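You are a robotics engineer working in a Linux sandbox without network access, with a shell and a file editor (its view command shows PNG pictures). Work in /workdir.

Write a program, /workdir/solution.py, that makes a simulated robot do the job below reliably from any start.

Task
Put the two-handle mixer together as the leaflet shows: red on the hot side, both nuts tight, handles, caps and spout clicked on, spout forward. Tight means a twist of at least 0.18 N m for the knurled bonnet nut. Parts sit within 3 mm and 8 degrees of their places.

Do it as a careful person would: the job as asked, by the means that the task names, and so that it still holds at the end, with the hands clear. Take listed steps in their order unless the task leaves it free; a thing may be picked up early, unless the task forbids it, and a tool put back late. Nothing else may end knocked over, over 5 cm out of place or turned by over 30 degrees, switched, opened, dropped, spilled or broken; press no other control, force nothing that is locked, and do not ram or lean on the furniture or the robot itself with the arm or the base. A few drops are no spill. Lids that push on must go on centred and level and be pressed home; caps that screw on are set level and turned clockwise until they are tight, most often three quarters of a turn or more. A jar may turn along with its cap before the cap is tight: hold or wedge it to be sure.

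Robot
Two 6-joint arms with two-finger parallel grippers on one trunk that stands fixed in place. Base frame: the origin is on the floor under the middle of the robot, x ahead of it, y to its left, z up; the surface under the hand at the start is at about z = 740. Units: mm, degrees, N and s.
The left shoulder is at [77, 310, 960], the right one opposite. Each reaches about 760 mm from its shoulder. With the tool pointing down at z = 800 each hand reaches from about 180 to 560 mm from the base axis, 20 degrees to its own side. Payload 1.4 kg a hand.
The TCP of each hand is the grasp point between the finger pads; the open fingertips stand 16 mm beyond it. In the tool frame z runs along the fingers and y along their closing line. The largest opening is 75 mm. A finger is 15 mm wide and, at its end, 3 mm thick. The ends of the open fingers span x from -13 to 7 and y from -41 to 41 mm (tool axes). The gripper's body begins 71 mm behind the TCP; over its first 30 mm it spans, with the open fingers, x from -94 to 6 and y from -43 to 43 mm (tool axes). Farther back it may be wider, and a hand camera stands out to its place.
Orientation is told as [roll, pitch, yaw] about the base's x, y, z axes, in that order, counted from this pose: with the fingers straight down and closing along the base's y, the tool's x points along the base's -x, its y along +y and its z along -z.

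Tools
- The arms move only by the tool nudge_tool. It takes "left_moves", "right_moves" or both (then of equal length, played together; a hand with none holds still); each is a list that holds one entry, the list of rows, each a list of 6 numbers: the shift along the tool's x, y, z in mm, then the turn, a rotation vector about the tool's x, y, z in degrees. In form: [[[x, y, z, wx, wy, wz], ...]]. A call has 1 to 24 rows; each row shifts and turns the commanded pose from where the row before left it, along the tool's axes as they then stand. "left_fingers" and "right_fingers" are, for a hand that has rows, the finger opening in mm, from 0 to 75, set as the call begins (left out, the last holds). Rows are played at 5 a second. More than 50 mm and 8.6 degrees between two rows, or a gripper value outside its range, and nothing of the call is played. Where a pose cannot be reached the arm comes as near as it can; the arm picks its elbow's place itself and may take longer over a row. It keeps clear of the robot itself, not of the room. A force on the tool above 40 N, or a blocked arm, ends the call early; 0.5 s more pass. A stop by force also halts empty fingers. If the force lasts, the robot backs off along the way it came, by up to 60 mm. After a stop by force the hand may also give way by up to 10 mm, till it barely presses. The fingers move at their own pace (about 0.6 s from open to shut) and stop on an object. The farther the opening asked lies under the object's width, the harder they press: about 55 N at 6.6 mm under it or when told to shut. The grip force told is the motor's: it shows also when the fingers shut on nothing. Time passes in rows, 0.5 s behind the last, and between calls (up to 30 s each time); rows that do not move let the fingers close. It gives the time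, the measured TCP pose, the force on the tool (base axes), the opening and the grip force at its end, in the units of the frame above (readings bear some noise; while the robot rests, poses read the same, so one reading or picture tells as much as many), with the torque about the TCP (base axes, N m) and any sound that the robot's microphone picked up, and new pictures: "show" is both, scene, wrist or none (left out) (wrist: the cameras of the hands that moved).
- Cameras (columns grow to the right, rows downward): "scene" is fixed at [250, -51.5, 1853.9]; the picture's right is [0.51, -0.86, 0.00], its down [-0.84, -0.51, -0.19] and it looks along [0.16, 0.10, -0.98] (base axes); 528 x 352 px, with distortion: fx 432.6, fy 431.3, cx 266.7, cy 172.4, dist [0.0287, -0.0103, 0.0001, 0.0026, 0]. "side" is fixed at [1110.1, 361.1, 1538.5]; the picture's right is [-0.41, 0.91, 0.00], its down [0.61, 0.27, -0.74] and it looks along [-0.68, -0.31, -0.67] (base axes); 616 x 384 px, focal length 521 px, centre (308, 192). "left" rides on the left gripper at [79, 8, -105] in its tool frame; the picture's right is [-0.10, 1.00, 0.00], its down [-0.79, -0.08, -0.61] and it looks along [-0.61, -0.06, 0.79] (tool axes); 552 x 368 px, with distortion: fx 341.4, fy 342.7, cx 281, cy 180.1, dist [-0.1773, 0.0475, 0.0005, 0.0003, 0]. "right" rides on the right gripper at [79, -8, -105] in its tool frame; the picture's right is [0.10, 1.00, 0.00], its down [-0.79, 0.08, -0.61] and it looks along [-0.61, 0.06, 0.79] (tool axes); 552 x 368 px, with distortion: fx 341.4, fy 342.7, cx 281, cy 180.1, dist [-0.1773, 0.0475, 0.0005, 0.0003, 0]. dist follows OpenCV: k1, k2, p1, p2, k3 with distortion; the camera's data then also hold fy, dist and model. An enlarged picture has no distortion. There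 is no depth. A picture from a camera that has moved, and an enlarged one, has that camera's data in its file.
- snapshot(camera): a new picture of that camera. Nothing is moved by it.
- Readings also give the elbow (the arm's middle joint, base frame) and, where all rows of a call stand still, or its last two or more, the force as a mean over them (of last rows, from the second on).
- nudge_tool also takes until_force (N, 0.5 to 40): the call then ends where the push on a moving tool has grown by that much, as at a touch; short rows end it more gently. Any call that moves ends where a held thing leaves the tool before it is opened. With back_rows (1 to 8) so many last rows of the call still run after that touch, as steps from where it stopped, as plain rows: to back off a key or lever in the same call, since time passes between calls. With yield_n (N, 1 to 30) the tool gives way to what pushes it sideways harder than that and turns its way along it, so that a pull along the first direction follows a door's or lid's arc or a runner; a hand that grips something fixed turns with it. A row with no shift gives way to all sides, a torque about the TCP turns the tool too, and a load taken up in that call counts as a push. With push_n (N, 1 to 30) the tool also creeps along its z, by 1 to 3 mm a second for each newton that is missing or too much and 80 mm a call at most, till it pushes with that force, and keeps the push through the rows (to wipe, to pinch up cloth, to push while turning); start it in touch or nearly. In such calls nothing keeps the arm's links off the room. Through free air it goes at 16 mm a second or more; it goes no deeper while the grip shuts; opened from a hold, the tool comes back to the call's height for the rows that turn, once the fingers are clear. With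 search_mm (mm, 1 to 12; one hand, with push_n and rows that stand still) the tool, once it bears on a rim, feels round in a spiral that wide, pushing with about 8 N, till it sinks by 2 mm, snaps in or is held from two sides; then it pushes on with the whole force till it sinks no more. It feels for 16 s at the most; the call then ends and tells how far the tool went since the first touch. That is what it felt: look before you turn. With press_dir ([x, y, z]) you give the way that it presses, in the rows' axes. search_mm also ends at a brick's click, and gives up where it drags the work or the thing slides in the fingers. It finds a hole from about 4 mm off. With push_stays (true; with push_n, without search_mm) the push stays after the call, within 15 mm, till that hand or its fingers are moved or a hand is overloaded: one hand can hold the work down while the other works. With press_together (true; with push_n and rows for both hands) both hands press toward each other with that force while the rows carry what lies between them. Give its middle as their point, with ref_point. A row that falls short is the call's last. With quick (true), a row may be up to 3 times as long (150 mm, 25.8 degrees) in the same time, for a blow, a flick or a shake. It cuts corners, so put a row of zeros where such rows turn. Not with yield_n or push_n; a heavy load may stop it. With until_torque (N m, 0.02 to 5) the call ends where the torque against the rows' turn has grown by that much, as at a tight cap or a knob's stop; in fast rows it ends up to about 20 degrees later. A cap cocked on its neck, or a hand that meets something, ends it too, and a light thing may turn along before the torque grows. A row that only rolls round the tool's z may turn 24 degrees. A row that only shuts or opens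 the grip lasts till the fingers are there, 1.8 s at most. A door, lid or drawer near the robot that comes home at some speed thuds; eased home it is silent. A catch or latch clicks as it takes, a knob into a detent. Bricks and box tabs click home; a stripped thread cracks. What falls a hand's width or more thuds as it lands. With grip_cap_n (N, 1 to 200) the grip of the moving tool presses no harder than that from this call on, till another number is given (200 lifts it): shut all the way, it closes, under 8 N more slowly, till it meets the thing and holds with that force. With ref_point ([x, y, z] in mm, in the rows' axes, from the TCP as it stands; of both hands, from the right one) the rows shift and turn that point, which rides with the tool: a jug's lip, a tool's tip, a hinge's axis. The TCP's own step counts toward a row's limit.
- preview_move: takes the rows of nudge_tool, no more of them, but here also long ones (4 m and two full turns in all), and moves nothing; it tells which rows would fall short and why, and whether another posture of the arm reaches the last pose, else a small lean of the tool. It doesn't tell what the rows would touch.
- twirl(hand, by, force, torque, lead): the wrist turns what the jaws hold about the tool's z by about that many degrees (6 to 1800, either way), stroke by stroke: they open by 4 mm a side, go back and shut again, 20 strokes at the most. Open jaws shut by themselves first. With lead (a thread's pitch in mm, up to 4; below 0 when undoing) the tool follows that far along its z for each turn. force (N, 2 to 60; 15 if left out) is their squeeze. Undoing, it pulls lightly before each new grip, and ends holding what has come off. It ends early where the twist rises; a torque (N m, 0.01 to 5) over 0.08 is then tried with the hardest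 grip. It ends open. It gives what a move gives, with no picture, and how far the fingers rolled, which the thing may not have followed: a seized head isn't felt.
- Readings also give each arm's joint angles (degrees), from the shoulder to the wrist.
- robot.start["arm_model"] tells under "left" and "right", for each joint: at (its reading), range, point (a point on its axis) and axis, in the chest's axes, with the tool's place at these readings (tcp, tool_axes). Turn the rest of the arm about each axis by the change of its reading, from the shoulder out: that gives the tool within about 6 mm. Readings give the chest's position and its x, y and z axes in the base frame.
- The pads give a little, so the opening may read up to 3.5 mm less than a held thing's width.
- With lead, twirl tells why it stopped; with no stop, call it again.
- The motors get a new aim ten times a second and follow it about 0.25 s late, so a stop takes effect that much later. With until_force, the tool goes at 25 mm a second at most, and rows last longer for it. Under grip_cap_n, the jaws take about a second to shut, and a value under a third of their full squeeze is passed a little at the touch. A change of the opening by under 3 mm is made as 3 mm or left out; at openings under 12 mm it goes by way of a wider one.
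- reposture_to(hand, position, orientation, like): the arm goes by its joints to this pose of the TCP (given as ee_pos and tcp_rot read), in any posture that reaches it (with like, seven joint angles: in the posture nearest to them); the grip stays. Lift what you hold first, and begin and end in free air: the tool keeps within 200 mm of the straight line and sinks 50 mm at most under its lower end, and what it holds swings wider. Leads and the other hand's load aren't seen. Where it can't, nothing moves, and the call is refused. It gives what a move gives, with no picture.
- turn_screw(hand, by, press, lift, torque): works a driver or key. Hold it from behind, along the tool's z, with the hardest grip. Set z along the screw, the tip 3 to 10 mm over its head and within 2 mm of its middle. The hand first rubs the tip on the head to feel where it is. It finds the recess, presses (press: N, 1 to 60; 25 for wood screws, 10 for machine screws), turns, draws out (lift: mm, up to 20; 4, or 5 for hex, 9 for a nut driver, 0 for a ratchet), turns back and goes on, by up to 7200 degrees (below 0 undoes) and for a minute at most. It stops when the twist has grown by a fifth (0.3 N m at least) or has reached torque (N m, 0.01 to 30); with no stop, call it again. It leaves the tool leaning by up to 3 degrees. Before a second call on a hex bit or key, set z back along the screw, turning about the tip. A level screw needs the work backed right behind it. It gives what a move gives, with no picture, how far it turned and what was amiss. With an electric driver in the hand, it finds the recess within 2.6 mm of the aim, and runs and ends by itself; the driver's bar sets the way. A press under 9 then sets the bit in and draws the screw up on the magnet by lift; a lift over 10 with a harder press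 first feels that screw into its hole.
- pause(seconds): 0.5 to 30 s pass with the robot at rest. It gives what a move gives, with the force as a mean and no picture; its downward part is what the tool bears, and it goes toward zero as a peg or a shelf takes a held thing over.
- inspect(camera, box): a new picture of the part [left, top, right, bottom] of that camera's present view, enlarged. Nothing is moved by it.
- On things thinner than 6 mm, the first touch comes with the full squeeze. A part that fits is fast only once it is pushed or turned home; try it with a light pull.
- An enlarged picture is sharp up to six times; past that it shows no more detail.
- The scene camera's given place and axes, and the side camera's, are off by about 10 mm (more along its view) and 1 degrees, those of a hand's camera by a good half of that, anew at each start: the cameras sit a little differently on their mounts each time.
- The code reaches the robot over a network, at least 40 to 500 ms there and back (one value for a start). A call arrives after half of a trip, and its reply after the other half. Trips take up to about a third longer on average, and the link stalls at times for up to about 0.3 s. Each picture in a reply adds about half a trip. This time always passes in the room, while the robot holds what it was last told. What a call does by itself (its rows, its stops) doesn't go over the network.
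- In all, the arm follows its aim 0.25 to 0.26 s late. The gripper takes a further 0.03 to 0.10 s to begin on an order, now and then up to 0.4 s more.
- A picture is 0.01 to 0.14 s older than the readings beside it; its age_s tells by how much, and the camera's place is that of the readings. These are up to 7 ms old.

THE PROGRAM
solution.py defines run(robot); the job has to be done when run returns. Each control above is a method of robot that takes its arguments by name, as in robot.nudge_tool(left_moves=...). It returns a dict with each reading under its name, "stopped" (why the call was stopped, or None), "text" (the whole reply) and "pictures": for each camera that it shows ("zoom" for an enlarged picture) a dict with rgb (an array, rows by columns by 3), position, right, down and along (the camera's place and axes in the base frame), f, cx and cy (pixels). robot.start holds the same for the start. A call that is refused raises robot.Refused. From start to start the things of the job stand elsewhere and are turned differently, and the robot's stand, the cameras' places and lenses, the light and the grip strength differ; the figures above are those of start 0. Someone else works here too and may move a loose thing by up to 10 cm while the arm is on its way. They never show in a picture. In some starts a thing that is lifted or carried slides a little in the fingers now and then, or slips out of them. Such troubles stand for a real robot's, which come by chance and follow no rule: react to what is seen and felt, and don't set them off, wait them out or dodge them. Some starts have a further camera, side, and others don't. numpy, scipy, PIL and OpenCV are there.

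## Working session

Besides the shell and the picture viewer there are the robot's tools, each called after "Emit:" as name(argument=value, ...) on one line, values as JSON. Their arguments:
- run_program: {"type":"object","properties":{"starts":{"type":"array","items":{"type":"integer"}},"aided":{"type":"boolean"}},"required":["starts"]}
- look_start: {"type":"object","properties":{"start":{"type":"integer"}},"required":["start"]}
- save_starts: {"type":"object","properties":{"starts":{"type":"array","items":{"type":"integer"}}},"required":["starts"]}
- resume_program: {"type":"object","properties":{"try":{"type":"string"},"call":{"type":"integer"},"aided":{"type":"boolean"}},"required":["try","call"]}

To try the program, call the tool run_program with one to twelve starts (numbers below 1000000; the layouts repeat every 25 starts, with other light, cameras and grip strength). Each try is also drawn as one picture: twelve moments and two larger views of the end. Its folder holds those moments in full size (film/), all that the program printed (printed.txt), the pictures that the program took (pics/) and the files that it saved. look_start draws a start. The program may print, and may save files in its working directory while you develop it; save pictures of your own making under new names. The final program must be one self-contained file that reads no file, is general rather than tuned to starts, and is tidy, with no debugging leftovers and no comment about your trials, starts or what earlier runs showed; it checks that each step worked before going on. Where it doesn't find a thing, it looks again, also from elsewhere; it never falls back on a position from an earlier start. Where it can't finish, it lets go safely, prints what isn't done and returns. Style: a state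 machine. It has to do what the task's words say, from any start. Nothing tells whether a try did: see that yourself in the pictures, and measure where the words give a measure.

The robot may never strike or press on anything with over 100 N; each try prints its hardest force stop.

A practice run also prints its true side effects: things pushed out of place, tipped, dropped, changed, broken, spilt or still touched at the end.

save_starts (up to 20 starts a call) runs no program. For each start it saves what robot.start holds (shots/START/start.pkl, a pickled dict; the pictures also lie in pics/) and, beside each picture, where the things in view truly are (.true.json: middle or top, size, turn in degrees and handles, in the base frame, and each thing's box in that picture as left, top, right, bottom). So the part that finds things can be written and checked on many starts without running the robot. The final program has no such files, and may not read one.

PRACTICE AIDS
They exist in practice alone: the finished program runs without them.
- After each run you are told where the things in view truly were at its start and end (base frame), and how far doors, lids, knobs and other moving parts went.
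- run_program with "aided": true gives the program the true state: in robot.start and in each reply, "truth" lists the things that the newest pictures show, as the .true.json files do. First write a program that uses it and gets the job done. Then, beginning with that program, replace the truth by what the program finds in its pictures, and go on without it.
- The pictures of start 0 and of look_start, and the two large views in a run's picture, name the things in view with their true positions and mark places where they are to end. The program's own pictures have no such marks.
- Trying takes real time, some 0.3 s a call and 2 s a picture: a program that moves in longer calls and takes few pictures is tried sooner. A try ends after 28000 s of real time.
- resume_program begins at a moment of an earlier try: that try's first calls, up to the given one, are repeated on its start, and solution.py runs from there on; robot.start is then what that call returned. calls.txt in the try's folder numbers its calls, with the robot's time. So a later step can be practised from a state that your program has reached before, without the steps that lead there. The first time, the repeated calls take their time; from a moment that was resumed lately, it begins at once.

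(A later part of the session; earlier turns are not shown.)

```bash
cd /workdir && ls && wc -l src/* && cat src/g_survey.py
```

```text
dev
pics
runs
shots
solution.py
src
start0
tmp
   161 src/a_geometry.py
   245 src/b_shapes.py
   155 src/c_vision.py
   135 src/d_belief.py
   179 src/e_arm.py
   210 src/f_bench.py
   231 src/g_survey.py
   140 src/gs_search.py
   122 src/h_body.py
   462 src/i_parts.py
   173 src/j_job.py
  2213 total


# ---------------------------------------------------------------- finding things on the table

CORNER, EXTENT = np.array([140, -680]), np.array([560, 1240])
HUES = {"red": (358, 18, 0.45), "blue": (219, 20, 0.25), "green": (127, 32, 0.3), "teal": (180, 20, 0.4), "brass": (48, 13, 0.3)}
PAINTS = {"hot": "red", "cold": "blue"}

# From above: the height of a part's top face, the radii of its edges, the colours between two radii, and the usual score.
LOOKS = {
    "handle": (31, [21.2], [("paint", 0, 6), ("pale", 11, 19)], 0.52),
    "bell": (49, [18.2, 6.6], [("pale", 8, 16)], 0.61),
    "nut": (17, [15.9, 6.5], [("black", 0, 5), ("bright", 8, 14)], 0.68),
    "cartridge": (28, [11.4], [("brass", 6, 11), ("paint", 0, 8)], 0.25),
    "cap": (15, [10.7], [("paint", 5, 9)], 0.55),
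    "seat": (8, [8.1], [("black", 0, 7), ("bright", 11, 15)], 0.57),
}


def ramp(value, zero, one):
    return np.clip((value - zero) / (one - zero), 0, 1)


class Plan:
    """What undistorted pictures show at some height, seen from above at one pixel a millimetre."""

    def __init__(self, pictures, height):
        image = np.full((*EXTENT, 3), 128, np.float32)
        for picture in pictures:
            T = inverse(picture.camera.T) @ shift(*CORNER, TABLE + height)
            lens = np.r_[np.c_[np.diag(picture.focal), picture.centre], [UP]]
            cv2.warpPerspective(picture.image, lens @ T[:3, [1, 0, 3]], image.shape[1::-1], image,
                                cv2.INTER_LINEAR | cv2.WARP_INVERSE_MAP, cv2.BORDER_TRANSPARENT)
        self.image, self.hsv = image, cv2.split(cv2.cvtColor(image / 255, cv2.COLOR_RGB2HSV))

    def colour(self, name):
        hue, saturation, value = self.hsv
        if name == "black":
            return ramp(value, 0.4, 0.25) * ramp(saturation * value, 0.15, 0.08)
        if name == "bright":
            return ramp(value, 0.2, 0.35)
        if name == "pale":
            return ramp(saturation, 0.3, 0.2) * ramp(value, 0.3, 0.4)
        middle, width, least = HUES[name]
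        return ramp(np.abs(wrap(hue - middle)), width, 0.6 * width) * ramp(saturation, least, least + 0.1) * ramp(value, 0.1, 0.2)

    def share(self, colour, inner, outer):
        """For each pixel, how much of the band round it has the colour."""
        radius = np.hypot(*np.mgrid[-outer:outer + 1, -outer:outer + 1])
        band = (radius >= inner) & (radius <= outer)
        return cv2.filter2D(self.colour(colour), -1, band / band.sum()).clip(0)

    def roundness(self, radius):
        """For each pixel, how well edges run round it at this radius."""
        y, x = np.mgrid[-24:25, -24:25]
        band, angle = np.exp(-((np.hypot(x, y) - radius) / 0.9) ** 2), 2 * np.arctan2(y, x)
        return sum(cv2.filter2D(self.grain[..., i], -1, wave(angle) * band / band.sum())
                   for i, wave in enumerate((np.cos, np.sin))).clip(0)

    @cached_property
    def grain(self):
        return edge_grain(self.image)

    @staticmethod
    def peaks(score, least):
        """The best places of a score, each as (score, xy)."""
        spots = np.argwhere((score == cv2.dilate(score, np.ones((15, 15)))) & (score > least))
        return sorted(((score[tuple(spot)], CORNER + spot) for spot in spots), key=lambda peak: -peak[0])[:10]

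    def parts(self, kind, paint):
        _, radii, bands, usual = LOOKS[kind]
        edges = np.prod([self.roundness(radius) for radius in radii], 0) ** (1 / len(radii))
        shares = [ramp(self.share(paint if colour == "paint" else colour, *band), 0, 0.7) for colour, *band in bands]
        return self.peaks(edges * np.sqrt(np.prod(shares, 0)) / usual, 0.5)

    def trays(self, colour):
        """Both ways that the tray of this colour may lie."""
        mask = cv2.morphologyEx((self.colour(colour) > 0.5).astype(np.uint8), cv2.MORPH_OPEN, np.ones((5, 5)))
        outlines = [each for each in cv2.findContours(mask, cv2.RETR_EXTERNAL, cv2.CHAIN_APPROX_SIMPLE)[0] if cv2.contourArea(each) > 20000]
        if not outlines:
            return []
        middle, size, angle = cv2.minAreaRect(max(outlines, key=cv2.contourArea)[..., ::-1].copy())
        return [flat(*(CORNER + middle), TABLE, angle + 90 * (size[0] > size[1]) + turn) for turn in (0, 180)]

    def bodies(self):
        """The poses of the body that a red and a blue patch, taken for its labels, would give."""
        reds, blues = (self.peaks(cv2.GaussianBlur(self.colour(colour), (0, 0), 12), 0.08) for colour in PAINTS.values())
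        pairs = [(abs(length(blue - red) - 152), red, blue) for _, red in reds for _, blue in blues]
        return [flat(*(red + blue) / 2, TABLE, bearing(blue - red)) @ shift(y=42.7)
                for miss, red, blue in sorted(pairs, key=lambda pair: pair[0]) if miss < 20]


def kind_of(name):
    return name.split()[-1]


class Surveyor:
    """Finds the body, the trays and the parts that stand where they can be taken."""

    def __init__(self, bench):
        self.bench, self.things, self.pictures = bench, bench.things, []
        self.before = {}         # for each part, the last pictures in which it stood undisturbed
        self.doubtful = set()    # the parts that have moved since, and may no longer stand upright

    def tiles(self):
        """Enlarged pictures that cover the scene camera's view."""
        camera = self.bench.scene
        size = camera.first.size // 4
        return [camera.enlarged(size * cell - 2, size + 4) for cell in np.ndindex(4, 4)]

    def looks(self):
        """Pictures of the table: first the scene camera's, then the free hands', one region after another."""
        bench = self.bench
        yield self.pictures
        for arm in bench.arms.values():
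            for x, y in [] if bench.carried(arm) else [(480, 0), (330, 0), (480, 250), (330, 250), (330, 480)]:
                bench.park(bench.other(arm))
                views = [(yaw * arm.side, lean, 380) for lean in range(-10, 40, 10) for yaw in (0, -40, 40)]
                if bench.view(arm, np.array([x, y * arm.side, TABLE]), views, 75):
                    yield [arm.camera.enlarged((0, 0), arm.camera.first.size)]

    def find_body(self):
        bench, body = self.bench, self.things.get("body")
        if body and bench.see([bench.scene.close_up(body.skin, 4)], body, body.slid(8)):
            return True
        for pictures in self.looks():
            camera = pictures[0].camera
            for T in Plan(pictures, 37.6).bodies()[:3]:
                body = bench.note("body", BODY, T, [3, 3, 0, 0, 0, 3], camera)
                if bench.see([camera.close_up(body.skin, 4)], body):
                    return True
        return False

    def footing(self, place, radius):
        """How high a part stands at a place, and how far that may be off in height and tilt."""
        for height, size in ((49.5, (105, 30)), (35.5, (125, 55))):
            if (np.abs(apply(inverse(self.things["body"].T), (*place, TABLE))[:2]) < size).all():
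                return TABLE + height, [4, 9, 9]
        for colour in SOCKETS.keys() & self.things.keys():
            inside = ((108, 118) - np.abs(apply(inverse(self.things[colour].T), (*place, TABLE))[:2])).min()
            if abs(inside) < radius + 3:
                return TABLE + TRAY_FLOOR * (inside > 0), [2.5, 9, 9]
            if inside > 0:
                return TABLE + TRAY_FLOOR, [0.3, 1, 1]
        return TABLE, [0.3, 1, 1]

    def standing_parts(self, names):
        """The places beside the body where the named parts may stand, by kind and colour, the likeliest first."""
        peaks, taken, found = [], [], defaultdict(list)
        sockets = [(apply(self.things[colour].T, (*at, 0))[:2], 2) for colour in SOCKETS.keys() & self.things.keys() for at in SOCKETS[colour].values()]
        for kind in LOOKS.keys() & map(kind_of, names):
            height, radii, bands, _ = LOOKS[kind]
            plan = Plan(self.pictures, height + 2)
            for side in PAINTS if any(band[0] == "paint" for band in bands) else [""]:
                peaks += [(score, place, radii[0], f"{side} {kind}".strip()) for score, place in plan.parts(kind, PAINTS.get(side))]
        for _, place, radius, label in sorted(peaks, key=lambda peak: -peak[0]):
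            beside = place[0] > 165 and self.footing(place, radius)[0] < TABLE + 10
            others = taken + sockets * (kind_of(label) != "cartridge")
            if beside and all(length(place - other) > size + radius - 4 for other, size in others):
                found[label].append(place)
                taken.append((place, radius))
        return dict(found)

    def find_trays(self, found):
        plan, cartridges = Plan(self.pictures, 9), found.get("hot cartridge", []) + found.get("cold cartridge", [])
        for colour, sockets in SOCKETS.items():
            socket, poses = (*next(iter(sockets.values())), 0), plan.trays(colour)
            if colour in self.things:
                poses = [T for T in poses if T[:3, 0] @ self.things[colour].T[:3, 0] > 0]
            if poses:
                T = min(poses, key=lambda T: min([length(apply(T, socket)[:2] - place) for place in cartridges] + [30 - T[0, 1]]))
                self.bench.note(colour, tray_shape(colour), T, [2, 2, 0, 0, 0, 1], self.bench.scene)

    def allot(self, found, names):
        """Gives each part its place: the old one if that is still taken, else one of the likeliest; the hot ones get the left ones."""
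        places = {}
        for label, spots in found.items():
            wanting = [name for name in names if label in (name, kind_of(name))]
            for name in (self.things.keys() & wanting) - self.doubtful:
                places.update({name: spot for spot in spots if length(spot - self.things[name].T[:2, 3]) < 8})
            wanting = [name for name in wanting if name not in places]
            spots = [spot for spot in spots if all(spot is not place for place in places.values())][:len(wanting)]
            if len(spots) == 1 and spots[0][1] < 0:
                wanting.reverse()
            places.update(zip(wanting, sorted(spots, key=lambda spot: -spot[1])))
            self.doubtful |= self.before.keys() & wanting
        return places

    def find_parts(self, found, names):
        """Enters the named parts that stand in the pictures or that a tray should hold, and gives their names."""
        places = self.allot(found, names)
        for name, place in places.items():
            height, sigmas = self.footing(place, LOOKS[kind_of(name)][1][0])
            self.bench.note(name, SHAPES[kind_of(name)], flat(*place, height), [1.5, 1.5, *sigmas, 3], self.bench.scene)
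        for name, colour in (("rod", "green"), ("spout", "teal")):
            if name in names and colour in self.things:
                places[name] = self.things[colour].T @ shift(*SOCKETS[colour][name], TRAY_FLOOR)
                self.bench.note(name, SHAPES[name], places[name], [2, 2, 1, 2, 2, 4], self.bench.scene)
        return set(places)

    def survey(self, names):
        """Looks over the whole table for the body and the named parts; forgets those that it does not find."""
        self.bench.park_both()
        self.pictures = self.tiles()
        if not self.find_body():
            raise Trouble("the body is not to be seen")
        found = self.standing_parts(names)
        self.find_trays(found)
        seen = self.find_parts(found, names)
        dbg('body', Hauler(self.bench).place.round(1), {k: [p.tolist() for p in v] for k, v in found.items()}, 'missing', set(names) - seen, 'doubtful', self.doubtful & set(names))
        self.before.update(dict.fromkeys(seen - self.doubtful, self.pictures))
        for name in set(names) - seen:
            self.things.pop(name, None)
            self.doubtful.add(name)

    def brightness(self, well):
        """How bright the middle of a well looks to a hand's camera that is nearly straight above it."""
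        bench, body = self.bench, self.things["body"]
        mouth, rings = apply(body.T, (*well, 86)), np.array([circle(1.5, height, well) for height in (78, 82, 86, 90)])
        views = [(yaw, lean, distance, 0.42) for lean in range(-5, 16, 5) for distance in (220, 190) for yaw in (0, -30, 30)]
        for arm in sorted(bench.arms.values(), key=lambda arm: -arm.side * mouth[1]):
            bench.park(bench.other(arm))
            picture = bench.view(arm, mouth, views, 75)
            if picture and bench.see([picture], body, body.slid(8)):
                spots = apply(inverse(arm.camera.T) @ body.T, np.concatenate(rings))
                bench.park(arm)
                if picture.shows(spots).all():
                    levels = sample(picture.image, picture.project(spots).reshape(len(rings), -1, 2)).max(2)
                    dbg('well', well, np.median(levels, 1).round(), np.median(levels, 1).min())
                    return np.median(levels, 1).min()
        raise Trouble("a well is not to be seen")
```

```bash
cd /workdir && cat src/gs_search.py && cat src/c_vision.py
```

```text
# ---------------------------------------------------------------- finding a part that has fallen

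# The tilts at which each kind of part comes to rest.
RESTS = {"seat": [0, 90], "cartridge": [0, 84], "nut": [0, 90, 180], "bell": [0, 95, 180], "handle": [0, 40, 86, 180],
         "cap": [0, 62, 90, 180], "spout": [90], "rod": [88]}


class Searcher:
    """Finds a part that may lie any way up, on the table or on the mixer."""

    def __init__(self, surveyor, name, near):
        self.surveyor, self.bench, self.name, self.near = surveyor, surveyor.bench, name, near[:2]
        self.kind, self.shape = kind_of(name), SHAPES[kind_of(name)]
        self.standing = [self.bench.things.pop(name).T] if name in self.bench.things else []
        self.level = min(self.shape.ball[0][2], 12) + 3

    def errors(self, T, size):
        return about(self.shape.ball[0], [size, size, 3, 8, 8, 8], T[:3, :3].T) + 0.05 * np.eye(6)

    def evidence(self, pictures):
        """A plan of where something stands out from its ground that is neither a known thing nor was there before."""
        plan, eye = Plan(pictures, self.level).image, pictures[0].camera.T[:3, 3]
        ground = cv2.resize(cv2.medianBlur(plan[::2, ::2].astype(np.uint8), 41), plan.shape[1::-1])
        changed = ramp(length(plan - Plan(self.surveyor.before.get(self.name, pictures), self.level).image), 20, 50)
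        weight = (0.3 + 0.7 * changed) * cv2.erode((plan != 128).any(2).astype(np.uint8), np.ones((9, 9)))

        def shadow(*pieces):
            mask = np.zeros(EXTENT, np.uint8)
            for points in pieces:
                spots = eye + (points - eye) * (TABLE + self.level - eye[2]) / np.minimum(points[:, 2:] - eye[2], -20)
                cv2.fillConvexPoly(mask, cv2.convexHull((spots[:, :2] - CORNER)[:, ::-1].astype(np.int32)), 1)
            return cv2.dilate(mask, np.ones((5, 5))) > 0

        for thing in self.bench.things.values():
            skin = thing.skin[thing.skin[:, 2] > TABLE + 10] if thing.name in SOCKETS else thing.skin
            weight *= np.where(shadow(skin), changed * (thing.name not in STEPS), 1)
        for arm in self.bench.arms.values():
            weight[shadow(*apply(arm.T, hand_shape(75, arm.side).faces[:-12]))] = 0
        return ramp(length(plan - ground), 25, 60) * weight

    def resting(self, R, place, eye):
        """The part's pose, turned by R, if its middle shows at a place of the plan."""
        spot, middle = np.r_[place, TABLE + self.level], self.shape.ball[0]
        rise = -((self.shape.skin - middle) @ R.T)[:, 2].min()
        for height in TABLE + np.array([49.5, 35.5, TRAY_FLOOR, 0]):
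            there = eye + (spot - eye) * (height + rise - eye[2]) / (spot[2] - eye[2])
            if self.surveyor.footing(there[:2], 0)[0] >= height:
                return pose(R, there - R @ middle)

    def matches(self, pictures):
        """Where the part's shape, resting in some way, covers the evidence: (score, place, turn), the best first."""
        evidence = cv2.resize(self.evidence(pictures).astype(np.float32), None, fx=0.5, fy=0.5, interpolation=cv2.INTER_AREA)
        grid = np.moveaxis(np.indices(evidence.shape), 0, -1) * 2 + CORNER
        far = np.min([length(grid - place) for place in [self.near] + [T[:2, 3] for T in self.standing]], 0)
        turns = [rot((0, 0, yaw)) @ rot((0, tip, 0)) @ rot((0, 0, spin)) for tip in RESTS[self.kind]
                 for yaw in range(0, 360, 15 if tip % 180 else 360) for spin in ((0, 180) if self.kind == "spout" else (0,))]
        found = []
        for R in turns:
            cover = np.zeros((91, 91), np.float32)
            cover[tuple(((self.shape.skin - self.shape.ball[0]) @ R[:2].T / 2).round().astype(int).T + 45)] = 1
            cover = cv2.morphologyEx(cover, cv2.MORPH_CLOSE, np.ones((3, 3)))
            rim = cv2.dilate(cover, np.ones((7, 7))) - cover
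            score = cv2.filter2D(evidence, -1, cover / cover.sum() - 0.5 * rim / rim.sum()) / (1 + (far / 400) ** 2) + 0.2 * (far < 15)
            found += [(value, 2 * place - CORNER, R) for value, place in Plan.peaks(score, 0.05)[:4]]
        return sorted(found, key=lambda match: -match[0])

    def guesses(self, pictures):
        """For each of the likeliest places, the poses that fit the pictures' edges there."""
        camera, groups = pictures[0].camera, []
        back, (middle, radius) = inverse(camera.T), self.shape.ball
        for score, place, R in self.matches(pictures):
            group = next((group for group in groups if length(group[0][1] - place) < radius + 5), None)
            if group:
                group.append((score, place, R))
            else:
                groups.append([(score, place, R)])
        ranked = []
        for group in groups[:5]:
            turns = [(place, R) for _, place, R in group[:20]] + [(group[0][1], rot((0, tip, 0))) for tip in RESTS[self.kind] if tip % 180 == 0]
            fits = []
            for place, R in turns:
                T = self.resting(R, place, camera.T[:3, 3])
                picture = min(pictures, key=lambda picture: length(picture.project(apply(back @ T, middle)) - picture.size / 2))
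                fit = locate(picture, self.shape, back @ T, self.errors(T, 5), count=300)
                fits.append((fit.score, camera.T @ fit.T))
            poses = []
            for _, T in sorted(fits, key=lambda fit: -fit[0]):
                if all(length(T[:3, 2] - other[:3, 2]) > 0.4 or length(T[:3, 3] - other[:3, 3]) > 8 for other in poses):
                    poses.append(T)
            poses = poses[:7] + [T for T in poses[7:] if abs(T[2, 2]) > 0.95]
            ranked.append((max(fit[0] for fit in fits) + 0.4 * group[0][0], poses))
            dbg('guess', group[0][1], '%.2f %.2f' % (group[0][0], max(fit[0] for fit in fits)), [round(tilt(T)) for T in poses])
        return [poses for _, poses in sorted(ranked, key=lambda entry: -entry[0])[:3]]

    def examine(self, poses, least):
        """Looks at a place with all cameras; enters the part in the pose that fits best, if that scores least. Gives its score."""
        bench, belief = self.bench, self.bench.belief
        points = np.concatenate([apply(T, self.shape.skin) for T in poses])
        bench.park_both()
        pictures = [bench.scene.close_up(points)]
        core = apply(poses[0], self.shape.skin[::len(self.shape.skin) // 12])
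        watchers = [arm for arm in bench.arms.values() if bench.watch(arm, core, (), range(-120, 61, 15), (10, 20, 0, 30))]
        pictures += [arm.camera.close_up(points, 25) for arm in watchers]
        part = bench.things[self.name] = Thing(belief, self.name, self.shape, poses[0], np.zeros(6))
        before, results = belief.save(), []
        for T in poses:
            part.put(None, T, self.errors(T, 3))
            results.append((bench.see(pictures, part, least=0.2), T, belief.save()))
            belief.restore(before)
        score, part.base, after = max(results, key=lambda result: result[0])
        dbg('examine', [(round(tilt(T)), round(s, 2)) for s, T, _ in results], part.base[:3, 3].round())
        if score >= least:
            belief.restore(after)
        else:
            del bench.things[self.name]
        return score

    def find(self, on_site):
        """Tries the likely places one by one, the part's own place in the mixer among them."""
        things, tried = self.bench.things, []
        for name in self.surveyor.doubtful & things.keys():
            if kind_of(name) != self.kind and things[name].parent is None:
                del things[name]
        for pictures in self.surveyor.looks():
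            places = self.guesses(pictures)
            if not tried:
                for T in self.standing:
                    there = next((poses for poses in places if length(poses[0][:2, 3] - T[:2, 3]) < 20), [])
                    places = [[T] + there] + [poses for poses in places if poses is not there]
                places.insert(0 if length(on_site[0][:2, 3] - self.near) < 20 else len(places), on_site)
            for poses in places:
                tried.append((self.examine(poses, 0.5), poses))
                if self.name in things:
                    return True
            score, poses = max(tried, key=lambda entry: entry[0])
            if score > 0.36 and self.examine(poses, 0.33) >= 0.33:
                return True
        return False

# ---------------------------------------------------------------- fitting shapes to pictures


def sample(image, pixels):
    pixels = pixels.astype(np.float32)
    return cv2.remap(image, pixels[..., 0], pixels[..., 1], cv2.INTER_LINEAR)


def edge_grain(image):
    """The way the edges run at each pixel, as cosine and sine of twice their angle."""
    gx, gy = (cv2.Sobel(image, cv2.CV_32F, *order, scale=1 / 8) for order in ((1, 0), (0, 1)))
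    xx, yy, xy = (gx * gx).sum(2), (gy * gy).sum(2), (gx * gy).sum(2)
    peak = cv2.dilate(xx + yy, np.ones((3, 3))) + 25
    return np.dstack([(xx - yy) / peak, 2 * xy / peak])


class Picture:
    def __init__(self, data, camera):
        self.camera = camera
        self.image = cv2.GaussianBlur(np.asarray(data["rgb"], np.float32), (0, 0), 0.7)
        self.size = np.array(self.image.shape[1::-1])
        self.focal = np.array([data["f"], data.get("fy", data["f"])])
        self.centre = np.array([data["cx"], data["cy"]])
        self.lens = np.array(data.get("dist", np.zeros(5)), float)
        self.grains = {}

    def project(self, points):
        """The pixels of points given in the camera's frame."""
        ray = points[..., :2] / np.maximum(points[..., 2:], 1.0)
        ray = ray / np.maximum(1, length(ray)[..., None] / 1.5)
        x, y = ray[..., 0], ray[..., 1]
        r2, (k1, k2, p1, p2, _) = x * x + y * y, self.lens
        scale = 1 + k1 * r2 + k2 * r2 * r2
        bent = np.stack([x * scale + 2 * p1 * x * y + p2 * (r2 + 2 * x * x),
                         y * scale + p1 * (r2 + 2 * y * y) + 2 * p2 * x * y], -1)
        return bent * self.focal + self.centre

    def shows(self, points, border=3):
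        pixels = self.project(points)
        return (points[..., 2] > 20) & (pixels > border).all(-1) & (pixels < self.size - 1 - border).all(-1)

    def grain(self, blur):
        if not self.grains:
            self.grains[0] = edge_grain(self.image)
        if blur not in self.grains:
            self.grains[blur] = cv2.GaussianBlur(self.grains[0], (0, 0), blur) * math.hypot(1, blur)
        return self.grains[blur]


class Outline:
    """What a picture should show of a shape at pose T (in the camera's frame), behind the blockers."""

    def __init__(self, picture, shape, T, blockers):
        eye = inverse(T)[:3, 3]
        points, along, trust = shape.contour(eye)
        seen = picture.shows(apply(T, points)) & (trust > 0)
        seen[seen] = ~shape.hides(points[seen], eye)
        for other, place in blockers:
            back = inverse(place)
            seen[seen] = ~other.hides(apply(back @ T, points[seen]), back[:3, 3], -0.4)
        self.points, self.trust = points[seen], trust[seen]
        spots = apply(T, self.points)
        self.pixels = picture.project(spots)
        way = unit(picture.project(apply(T, self.points + 0.1 * along[seen])) - self.pixels)
        self.normals = np.c_[-way[:, 1], way[:, 0]]
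        self.grain = np.c_[self.normals[:, 0] ** 2 - self.normals[:, 1] ** 2, 2 * self.normals.prod(1)]
        motions = np.concatenate([np.tile(np.eye(3), (len(spots), 1, 1)), np.radians(np.cross(np.eye(3), self.points[:, None]))], 1)
        self.flow = (picture.project(spots[:, None] + 0.01 * motions @ T[:3, :3].T) - self.pixels[:, None]) * 100
        self.enough = len(spots) >= 14

    def agreement(self, picture, count):
        """How well the picture's edges run along the outline, which gains nothing by shrinking below count points."""
        if not self.enough:
            return 0.0
        return float((sample(picture.grain(0), self.pixels[None])[0] * self.grain).sum() / max(len(self.points), 0.9 * count))


@dataclass
class Fit:
    T: np.ndarray          # the thing in the camera's frame
    weight: np.ndarray     # how firmly the edges fix each small motion of it
    pull: np.ndarray       # which way they would still draw it
    score: float

    def doubt(self, shape, picture):
        """The errors that tenths of a millimetre in the shape's sizes cause, mostly in distance and in tilt toward the camera."""
        middle, radius = shape.ball
        sight = middle - inverse(self.T)[:3, 3]
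        axes = np.linalg.svd(sight[None])[2][1:] * 0.6 / radius
        errors = np.r_[[[*(0.2 * sight / radius), 0, 0, 0]], np.c_[np.cross(middle, axes), np.degrees(axes)]]
        return errors.T @ errors + np.eye(6) * max(0.08, 0.25 * length(sight) / picture.focal[0]) ** 2


def refine(picture, shape, T, expected, firmness, blockers, count):
    """Draws a pose onto the nearest edges, held by the expected pose, in which count edge points show."""
    for reach in (3, 2, 2):
        outline = Outline(picture, shape, T, blockers)
        if not outline.enough:
            return Fit(T, np.zeros((6, 6)), np.zeros(6), 0.0)
        steps = np.arange(-reach - 1, reach + 1.1, 0.5)
        colours = sample(picture.image, outline.pixels[:, None] + outline.normals[:, None] * steps[:, None])
        change = length(colours[:, 2:] - colours[:, :-2])
        before, here, after = change[:, :-2], change[:, 1:-1], change[:, 2:]
        offsets = steps[2:-2] + 0.25 * (before - after) / np.minimum(before - 2 * here + after, -1e-3)
        strength = ((here >= before) & (here > after)) * here**3 / (here**2 + 64) / (here.max(1, keepdims=True) + 1e-3)
        A = np.einsum("nkc,nc->nk", outline.flow, outline.normals)
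        move, rows, home = np.zeros(6), np.arange(len(A)), untwist(inverse(T) @ expected)
        for width in (0.6 * reach, 0.4 * reach, 0.3 * reach, 0.5):
            weights = strength / (1 + ((offsets - (A @ move)[:, None]) / width) ** 2) ** 2
            best = weights.argmax(1)
            weights = weights[rows, best] * outline.trust
            weight, pull = A.T @ (A * weights[:, None]), A.T @ (weights * offsets[rows, best])
            move = np.linalg.solve(weight + firmness, pull + firmness @ home)
        T = T @ twist(move)
    return Fit(T, weight, pull - weight @ move, Outline(picture, shape, T, blockers).agreement(picture, count))


def locate(picture, shape, expected, spread, blockers=(), count=1200):
    """The pose that best explains the picture's edges, searched within the covariance spread."""
    outline = Outline(picture, shape, expected, blockers)
    if not outline.enough:
        return Fit(expected, np.zeros((6, 6)), np.zeros(6), 0.0)
    rng, firmness = np.random.default_rng(0), np.linalg.inv(spread)
    some = rng.permutation(len(outline.points))[:220]
    points, grain = outline.points[some].astype(np.float32), outline.grain[some].astype(np.float32)
    root = np.linalg.cholesky(spread)
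    flow = np.swapaxes(outline.flow[some], 1, 2).reshape(-1, 6) @ root
    values, axes = np.linalg.eigh(flow.T @ flow / len(some))
    pixels, root = np.sqrt(np.maximum(values, 1e-9)), root @ axes
    guesses, span = np.r_[np.zeros((1, 6)), rng.normal(size=(count, 6)) * 1.2], pixels.max() / 4
    while True:
        moves = guesses @ root.T
        turns = expected[:3, :3] @ Rotation.from_rotvec(np.radians(moves[:, 3:])).as_matrix()
        spots = points @ np.swapaxes(turns, 1, 2).astype(np.float32) + apply(expected, moves[:, :3])[:, None].astype(np.float32)
        blur = max(b for b in (0, 1, 2, 3, 4, 6) if b <= span * 0.8)
        scores = (sample(picture.grain(blur), picture.project(spots)) * grain).sum(2).mean(1) - 0.004 * (guesses**2).sum(1)
        best = []
        for i in np.argsort(-scores)[:300]:
            if len(best) < 24 and (not best or length((guesses[best] - guesses[i]) * pixels).min() > max(span * 0.7, 1.5)):
                best.append(i)
        guesses = guesses[best]
        if span < 1:
            break
        parents = guesses[(rng.random(count) ** 2 * len(best)).astype(int)]
        guesses = np.r_[guesses, parents + rng.normal(size=(count, 6)) * np.minimum(span / pixels, 0.6)]
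        span *= 0.6

    def worth(fit):
        off = untwist(inverse(expected) @ fit.T)
        return fit.score - 0.004 * off @ firmness @ off

    starts = [expected] + [expected @ twist(root @ guess) for guess in guesses[:3]]
    return max((refine(picture, shape, T, expected, firmness, blockers, len(outline.points)) for T in starts), key=worth)
```

```bash
cd /workdir && cat src/j_job.py src/f_bench.py src/d_belief.py
```

```text
# ---------------------------------------------------------------- the job

VIEWS = [(0, 10, 300), (-40, 10, 260), (35, 30, 260), (-25, 30, 230), (40, 5, 250), (0, 0, 240)]


class Job:
    """The state machine: each state does one thing, checks it, and gives the next state."""

    def __init__(self, robot):
        self.robot, self.bench = robot, Bench(robot)
        self.surveyor, self.todo, self.tries = Surveyor(self.bench), list(STEPS), Counter()
        self.fitter, self.studied, self.last_seen = None, None, np.r_[WORKPLACE, TABLE]
        self.uncalibrated = list(self.bench.arms.values())

    def run(self, state):
        while state:
            try:
                state = state()
            except (Trouble, self.robot.Refused) as trouble:
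                print(f"Trouble: {trouble}.")
                state = self.recover
        print("Not done: " + ", ".join(self.todo) + "." if self.todo else "The mixer is put together.")

    def worn_out(self, what, limit):
        """Counts one more try of something in the present step."""
        self.tries[what] += 1
        return self.tries[what] > limit

    @property
    def carrying(self):
        return bool(self.fitter) and self.fitter.carrying

    def calibrate(self):
        self.bench.see_fingers(self.uncalibrated[0])
        self.uncalibrated.pop(0)
        return self.survey

    def survey(self):
        if self.uncalibrated:
            return self.calibrate
        if not self.todo:
            self.bench.park_both()
            return None
        self.surveyor.survey(self.todo[1:] if self.carrying else self.todo)
        hauler = Hauler(self.bench)
        if not self.carrying and (self.studied is None or hauler.ready and length(hauler.place - self.studied) > 80):
            return self.study
        if not hauler.ready:
            return self.haul
        if self.carrying:
            return self.offer
        self.fitter = self.fitter or Fitter(self.surveyor, self.todo[0])
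        return self.search if self.todo[0] in self.surveyor.doubtful else self.fetch

    def study(self):
        """Both hands look at the body from several sides, which shows the arms' errors."""
        bench, body = self.bench, self.bench.things["body"]
        for arm in bench.arms.values():
            bench.park(bench.other(arm))
            for yaw, lean, distance in VIEWS if self.studied is None else VIEWS[1:4]:
                choices = [(yaw * arm.side, more, distance) for more in range(lean, 50, 8)]
                picture = bench.view(arm, apply(body.T, 50 * UP), choices, 75)
                if picture:
                    bench.see([picture], body, body.slid(5))
        self.studied = Hauler(bench).place
        return self.survey

    def haul(self):
        hauler = Hauler(self.bench)
        if self.worn_out("haul", 10):
            return self.give_up
        if hauler.place[0] > 365:
            hauler.draw_near()
        else:
            hauler.square_up()
        return self.survey

    def search(self):
        """Finds the part when it is not where it stood: moved, fallen, or already in the mixer."""
        fitter, kind = self.fitter, self.fitter.kind
        if fitter.sunk():
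            return self.advance
        on_site = [fitter.target(height, fitter.turn) for height in np.linspace(kind.home, kind.entry, 8)]
        if not Searcher(self.surveyor, fitter.name, self.last_seen).find(on_site):
            if self.worn_out("search", 1):
                return self.give_up
            raise Trouble(f"the {fitter.name} is not to be seen")
        self.bench.park_both()
        if fitter.in_place:
            return self.advance
        return self.take_up if kind.fastening and fitter.sits(kind.rest + 3, 3.5, 8) else self.fetch

    def fetch(self):
        bench, fitter = self.bench, self.fitter
        if fitter.name not in self.surveyor.doubtful:
            bench.see([bench.scene.close_up(fitter.part.skin)], fitter.part, fitter.part.slid(3))
        self.surveyor.doubtful.add(fitter.name)
        self.tries["offer"], fitter.fast = 0, not fitter.kind.fastening
        fitter.fetch()
        return self.offer if fitter.grasp.direct else self.set_down

    def set_down(self):
        """Stands the part on the table, to take it anew with a better grasp."""
        if self.worn_out("set down", 8):
            return self.give_up
        self.fitter.set_down()
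        self.last_seen = self.fitter.part.T[:3, 3]
        return self.survey

    def offer(self):
        if not self.fitter.grasp.direct or self.worn_out("offer", 2 + 2 * (kind_of(self.fitter.name) in LONG)):
            return self.set_down
        self.fitter.offer()
        return self.insert

    def insert(self):
        self.fitter.insert()
        return self.check if self.fitter.askew else self.fasten

    def take_up(self):
        self.fitter.take_up()
        return self.fasten

    def fasten(self):
        self.fitter.fasten()
        return self.check

    def check(self):
        if not self.fitter.inspect():
            raise Trouble(f"the {self.fitter.name} is not seen to be in its place")
        return self.advance

    def advance(self):
        """Notes the part as done."""
        if kind_of(self.fitter.name) == "seat":
            self.bench.things.pop(self.fitter.name, None)
        elif self.fitter.part.parent is None:
            self.fitter.mount()
        self.surveyor.before.pop(self.todo.pop(0), None)
        self.fitter, self.tries = None, Counter()
        return self.survey

    def recover(self):
        """Gets both hands into free air, keeping a part that is still held."""
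        bench, fitter = self.bench, self.fitter
        if self.worn_out("trouble", 9):
            return self.give_up
        if fitter and fitter.part:
            self.last_seen = fitter.part.T[:3, 3]
            if fitter.carrying and not fitter.held:
                del bench.things[fitter.name]
        for arm in bench.arms.values():
            if bench.carried(arm):
                fitter.lift(max(fitter.kind.entry + 15 - fitter.height, 10) if fitter.sits(np.inf, 20, 45) else 20)
            else:
                bench.withdraw(arm)
        return self.survey

    def give_up(self):
        """Puts down what is held and takes the hands away, as far as that can be done."""
        bench = self.bench
        actions = [self.fitter.set_down] if self.carrying and self.fitter.held else []
        for action in actions + [partial(bench.withdraw, arm) for arm in bench.arms.values()] + [bench.park_both]:
            with suppress(Trouble, self.robot.Refused):
                action()
        return None


def run(robot):
    job = Job(robot)
    job.run(job.survey)

# ---------------------------------------------------------------- the bench: looking and finding ways


class Trouble(Exception):
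    """A step that did not work."""


TIP = np.array([0, 0, 16.0])
FIXTURES = (Shape().hull(box((700, -450, TABLE), (900, 450, TABLE + 260)))     # the leaflet,
            .hull(box((-100, -430, TABLE), (160, 430, 855)))                   # the robot's beam
            .hull(box((-100, -350, TABLE), (100, 350, 1000))))                 # and what stands on it


class Bench:
    """The arms, the things on the table, and how to look at them and move between them."""

    def __init__(self, robot):
        self.link, self.belief = Link(robot), Belief()
        self.arms = {name: Arm(self.link, self.belief, name) for name in SIDES}
        self.scene = Camera(self.link, self.belief, "scene", None, [10, 10, 15, 1, 1, 1])
        self.things = {}

    # looking

    def note(self, name, shape, T, sigmas, camera):
        """Enters a thing where a camera shows it: as sure as sigmas against that camera, and no surer in the room."""
        if name not in self.things:
            self.things[name] = Thing(self.belief, name, shape, T, np.zeros(6))
        thing, seen = self.things[name], inverse(camera.T) @ T
        thing.put(None, T, about((0, 0, 0), [100, 100, *sigmas[2:]], T[:3, :3].T))
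        sight, weight = unit(inverse(seen)[:3, 3]), np.zeros((6, 6))
        weight[:3, :3] = (np.eye(3) - np.outer(sight, sight)) / sigmas[0] ** 2
        self.belief.update(camera, thing, Fit(seen, weight, np.zeros(6), 1.0), np.zeros((6, 6)))
        return thing

    def blockers(self, picture, thing, T):
        """The things that may stand between a picture's camera and a thing."""
        back, found = inverse(picture.camera.T), []
        middle, radius = thing.shape.ball
        middle = apply(T, middle)
        for other in self.things.values():
            place = back @ other.T
            centre, size = other.shape.ball
            centre = apply(place, centre)
            along = np.clip(centre @ middle / (middle @ middle), 0, 1)
            if other is not thing and length(centre - along * middle) < size + radius:
                found.append((other.shape, place))
        return found + [(finger_shape(round(arm.gap, 1)), back @ arm.T) for arm in self.arms.values()]

    def fit(self, picture, thing, least):
        """Fits a thing to a picture and learns from it. Gives the fit's score, or 0 if it is poor or far-fetched."""
        T, spread = self.belief.spread(picture.camera, thing)
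        fit = locate(picture, thing.shape, T, 1.5 * spread + 0.09 * np.eye(6), self.blockers(picture, thing, T))
        doubt = fit.doubt(thing.shape, picture)
        if fit.score < least or self.belief.surprise(picture.camera, thing, fit, doubt) > 22:
            return 0.0
        self.belief.update(picture.camera, thing, fit, doubt)
        return fit.score

    def see(self, pictures, thing, loose=None, least=0.3):
        """Learns a thing's pose from pictures, and gives their mean score. With loose, it may have moved by so much."""
        before = self.belief.save()
        best = np.mean([self.fit(picture, thing, least) for picture in pictures]), self.belief.save()
        wanted = best[0] + 0.07 / len(pictures)
        for first in range(len(pictures) if loose is not None and wanted < 0.62 else 0):
            self.belief.restore(before)
            thing.loosen(loose)
            score = np.mean([self.fit(picture, thing, least) for picture in pictures[first:] + pictures[:first]])
            if score > wanted:
                best, wanted = (score, self.belief.save()), score
        self.belief.restore(best[1])
        return best[0]

    def see_fingers(self, arm):
        """Learns how a hand's camera sits on its mount; where the fingers do not stand out, the hand goes elsewhere."""
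        views = [(0, lean, 380) for lean in range(0, 40, 10)]
        elsewhere = (self.view(arm, np.array([350, y * arm.side, TABLE]), views, 75) for y in (400, 300, 200))
        for picture in filter(None, itertools.chain([arm.camera.picture()], elsewhere)):
            T, spread = self.belief.spread(arm.camera, arm)
            fit = locate(picture, finger_shape(arm.gap), T, spread + np.eye(6) * 0.05, count=8000)
            dbg('fingers', arm.name, fit.score, untwist(T @ inverse(fit.T)))
            if fit.score > 0.55:
                self.belief.update(arm.camera, arm, fit, np.eye(6) * 0.08**2)
                return
        raise Trouble(f"the {arm.name} camera does not show its fingers")

    # finding ways

    def clearance(self, arm, poses, gap=None, ignore=(), floor=True, load=None):
        """For each pose, how near the hand, and what it carries, would come to anything (30 at most)."""
        hand = hand_shape(round(arm.gap if gap is None else gap), arm.side)
        corners = np.concatenate(hand.faces)
        if load is not None:
            corners = np.r_[corners, apply(load.local, load.shape.skin[::3])]
        low, high = corners.min(0) - 30, corners.max(0) + 30
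        points = [thing.skin for thing in self.things.values() if thing not in ignore and thing.parent is not arm]
        if self.other(arm) not in ignore:
            points.append(apply(self.other(arm).T, hand_shape(75, -arm.side).skin[::3]))
        points = np.concatenate(points)
        least = []
        for T in poses:
            near, placed = apply(inverse(T), points), apply(T, corners)
            near = near[((near > low) & (near < high)).all(1)]
            gaps = [hand.distance(near), FIXTURES.distance(placed), placed[:, 2] - TABLE if floor else [], [30]]
            if load is not None:
                near = apply(inverse(load.local), near)
                middle, radius = load.shape.ball
                gaps.append(load.shape.distance(near[length(near - middle) < radius + 30]))
            least.append(np.concatenate(gaps).min())
        return np.array(least)

    def carried(self, arm):
        return next((thing for thing in self.things.values() if thing.parent is arm), None)

    def route(self, arm, goal, gap=None):
        """The corners of a clear way to the goal that stays within reach, or None."""
        start, load, best = arm.T, self.carried(arm), (-np.inf, None)

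        def raised(T, height):
            T = shift(z=max(height - T[2, 3], 0)) @ T
            for _ in range(30):
                if arm.room(T) > 8:
                    break
                T = shift(*(5 * unit(arm.linkage.foot[:2] - T[:2, 3]))) @ T
            return T

        ends = self.clearance(arm, [start, goal], gap, load=load)
        low = min(start[2, 3], goal[2, 3])
        for rise in (0, 25, 50, 80, 110, 150, 190, 230):
            first, last = (raised(T, low + rise) if rise and T[2, 3] < low + rise else T for T in (start, goal))
            corners = [first] * 2 * (first is not start) + arm.swing(first, last) + [last, goal] * (last is not goal)
            way = [T for a, b in zip([start] + corners, corners) for T in between(a, b, 10, 6)]
            from_ends = np.array([[length(untwist(inverse(T) @ end)) for end in (start, goal)] for T in way])
            wanted = np.minimum(18, (ends - 1 + 0.25 * from_ends).min(1))
            reach = min(arm.room(T) for T in way[::2]) - min(4, arm.room(start) - 1)
            worth = min((self.clearance(arm, way, gap, load=load) - wanted).min(), 5 * reach)
            if worth > best[0]:
                best = worth, corners
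            if worth >= 0:
                break
        return best[1] if best[0] > -10 else None

    def travel(self, arm, goal, fingers=None, **options):
        if arm.adrift and self.clearance(arm, [arm.T], load=self.carried(arm))[0] > 15:
            arm.anchor()
        arm.lag = np.zeros(6)
        corners = self.route(arm, goal, max(arm.gap, fingers or 0))
        if not corners:
            raise Trouble(f"the {arm.name} hand finds no clear way")
        reply = arm.move(*corners, fingers=fingers, **options)
        if reply["stopped"]:
            raise Trouble(f"the {arm.name} hand was stopped on its way")
        return reply

    def park(self, arm):
        home = pose(aim(20 * arm.side, 0), (240, 450 * arm.side, TABLE + 235))
        if length(arm.T[:3, 3] - home[:3, 3]) > 45:
            self.travel(arm, home, step=40)

    def park_both(self):
        for arm in sorted(self.arms.values(), key=lambda arm: -arm.T[2, 3]):
            self.park(arm)

    def other(self, arm):
        return next(other for other in self.arms.values() if other is not arm)

    def watch(self, arm, points, ignore, yaws, leans):
        """Sets a free hand's camera to see some points past the things round them, from its own side; gives the picture."""
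        target, choices = points.mean(0), []
        around = [(thing.shape, inverse(thing.T)) for thing in self.things.values() if thing not in ignore]
        sight = unit(self.other(arm).camera.T[:3, 3] - target)
        for yaw in np.array(yaws) * arm.side:
            for lean in leans:
                eye = apply(self.viewpoint(arm, target, yaw, lean, 400), arm.camera.local[:3, 3])
                hidden = sum(shape.hides(apply(back, points), apply(back, eye), -inset).mean() for shape, back in around for inset in (1, 6))
                cost = 30 * hidden + 10 * (unit(eye - target) @ sight) ** 2 + 0.1 * abs(yaw + 70 * arm.side) + 0.2 * abs(lean - leans[0])
                choices.append((cost, (yaw - arm.facing(target), lean, 400)))
        return self.view(arm, target, [choice for _, choice in sorted(choices)], 75)

    def viewpoint(self, arm, target, yaw, lean, distance, upward=0.17):
        """The hand's pose from which its camera sees a point clear of the fingers, so far up from the picture's middle."""
        R, mount = aim(yaw, lean), arm.camera.local
        return pose(R, target - R @ apply(mount, distance * unit(np.array([0, -upward, 1]))))

    def view(self, arm, target, choices, fingers=None):
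        """Goes to the first free viewpoint of the choices, whose yaws count from the arm's own; gives its picture."""
        for yaw, *others in choices:
            T = self.viewpoint(arm, target, arm.facing(target) + yaw, *others)
            if arm.room(T) > 12 and self.clearance(arm, [T], fingers)[0] > 25 and self.route(arm, T, fingers):
                return arm.camera.picture(self.travel(arm, T, fingers, step=35, rest=3, show="wrist"))
        return None

    def close_in(self, arm, thing, hold, gap):
        """Brings the open fingers round a thing; hold() gives their pose from what is known of it."""
        reply = self.travel(arm, hold() @ shift(z=-45), gap, rest=3, show="wrist")
        for back in (32, 14, 0):
            if back and not self.see([arm.camera.picture(reply)], thing, thing.slid(8)):
                raise Trouble(f"the {thing.name} is not where it was")
            T, reply = hold() @ shift(z=-back), None
            if arm.move(T, step=6, rest=1)["stopped"] or length(arm.settle(T, TIP, 1.3 + back / 20, 1.5 + back / 10, 4)) > 6:
                raise Trouble(f"the fingers do not get round the {thing.name}")

    def withdraw(self, arm):
        """Opens a hand a little and takes it straight out of whatever it is near."""
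        if self.clearance(arm, [arm.T])[0] < 15:
            arm.lag = np.zeros(6)
            arm.move(arm.T, step=6, rest=3, fingers=arm.gap + 12)
            back = arm.T @ shift(z=-15)
            arm.move(back, back, shift(z=30) @ back, step=8)

# ---------------------------------------------------------------- what is known, and how well


def about(point, sigmas, axes=np.eye(3)):
    """The covariance of a pose that errs by sigmas at some point of it, along and about some axes."""
    lever = np.kron(np.eye(2), axes)
    lever[:3, 3:] = np.radians(np.cross(np.eye(3), point)) @ axes
    return lever @ np.diag(np.square(sigmas)) @ lever.T


class Belief:
    """A Kalman filter over the small errors of all frames."""

    def __init__(self):
        self.mean, self.cov = np.zeros(0), np.zeros((0, 0))

    def add(self, sigmas):
        slots = np.arange(len(sigmas)) + len(self.mean)
        self.mean, self.cov = np.r_[self.mean, np.zeros(len(sigmas))], np.pad(self.cov, (0, len(sigmas)))
        self.loosen(slots, sigmas)
        return slots

    def loosen(self, slots, errors):
        """Adds errors, given as standard deviations or as a covariance."""
        self.cov[np.ix_(slots, slots)] += errors if np.ndim(errors) == 2 else np.diag(np.square(errors))

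    def save(self):
        return self.mean.copy(), self.cov.copy()

    def restore(self, saved):
        self.mean, self.cov = saved[0].copy(), saved[1].copy()

    def fade(self, slots, keep, sigmas):
        """Lets errors be partly forgotten and drawn anew."""
        self.mean[slots] *= keep
        self.cov[slots] *= np.reshape(keep, (-1, 1))
        self.cov[:, slots] *= keep
        self.loosen(slots, np.sqrt(1 - np.square(keep)) * sigmas)

    def relation(self, a, b, state=None):
        """Frame b as seen from frame a (None: the room), and how that changes with the state."""
        state = self.mean if state is None else state
        A, B = np.eye(4) if a is None else a.at(state), b.at(state)
        T = inverse(A) @ B
        slope = np.zeros((6, len(state)))
        of_a, of_b = set() if a is None else a.depends(), b.depends()
        for slot in of_a ^ of_b:
            nudged = state.copy()
            nudged[slot] += 0.01
            D = inverse(T) @ (inverse(a.at(nudged)) @ B if slot in of_a else inverse(A) @ b.at(nudged))
            slope[:, slot] = np.r_[D[:3, 3], np.degrees([D[2, 1] - D[1, 2], D[0, 2] - D[2, 0], D[1, 0] - D[0, 1]]) / 2] * 100
        return T, slope

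    def spread(self, a, b):
        T, slope = self.relation(a, b)
        return T, slope @ self.cov @ slope.T

    def surprise(self, a, b, fit, doubt):
        """The squared distance, in standard deviations, of a fit from what was believed."""
        T, spread = self.spread(a, b)
        spread = spread + doubt
        pull = fit.pull - fit.weight @ untwist(inverse(fit.T) @ T)
        move = np.linalg.solve(fit.weight + np.linalg.inv(spread), pull)
        return float(move @ np.linalg.solve(spread, move))

    def update(self, a, b, fit, doubt):
        soften = np.linalg.inv(np.eye(6) + fit.weight @ doubt)
        weight, pull, state = soften @ fit.weight, soften @ fit.pull, self.mean
        for _ in range(4):
            T, slope = self.relation(a, b, state)
            off = untwist(inverse(fit.T) @ T) - slope @ (state - self.mean)
            gain = self.cov @ slope.T @ np.linalg.inv(np.eye(6) + weight @ slope @ self.cov @ slope.T)
            last, state = state, self.mean + gain @ (pull - weight @ off)
            if np.abs(state - last).max() < 0.5:
                break
        self.mean = state
        self.cov = self.cov - gain @ weight @ slope @ self.cov
        self.cov = (self.cov + self.cov.T) / 2


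class Frame:
    """A pose that rides on a parent frame (None: the room), with six errors in the belief."""

    def __init__(self, belief, parent, base, sigmas):
        self.belief, self.parent, self.base = belief, parent, base
        self.slots = belief.add(sigmas)

    def at(self, state):
        local = self.base @ twist(state[self.slots])
        return local if self.parent is None else self.parent.at(state) @ local

    def depends(self):
        return set(self.slots) | (set() if self.parent is None else self.parent.depends())

    @property
    def T(self):
        return self.at(self.belief.mean)

    @property
    def local(self):
        return self.base @ twist(self.belief.mean[self.slots])

    def put(self, parent, base, errors):
        """Forgets the old pose."""
        self.parent, self.base = parent, base
        self.belief.fade(self.slots, np.zeros(6), np.zeros(6))
        self.loosen(errors)

    def loosen(self, errors):
        self.belief.loosen(self.slots, errors)

    def hand_over(self, parent, sigmas):
        """Makes the frame ride on another parent from where it is now."""
        belief = self.belief
        self.base, slope = belief.relation(parent, self)
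        change = np.eye(len(belief.mean))
        change[self.slots] = slope
        self.parent, belief.mean[self.slots], belief.cov = parent, 0, change @ belief.cov @ change.T
        self.loosen(sigmas)


class Thing(Frame):
    def __init__(self, belief, name, shape, base, sigmas):
        super().__init__(belief, None, base, sigmas)
        self.name, self.shape = name, shape

    @property
    def skin(self):
        return apply(self.T, self.shape.skin)

    def slid(self, size):
        """The errors of a thing that may have slid over the table; one that lies may also have rolled round."""
        T = self.T
        return about(self.shape.ball[0], [size, size, 0, 0, 0, size * (tilt(T) > UPRIGHT)], T[:3, :3].T)
```

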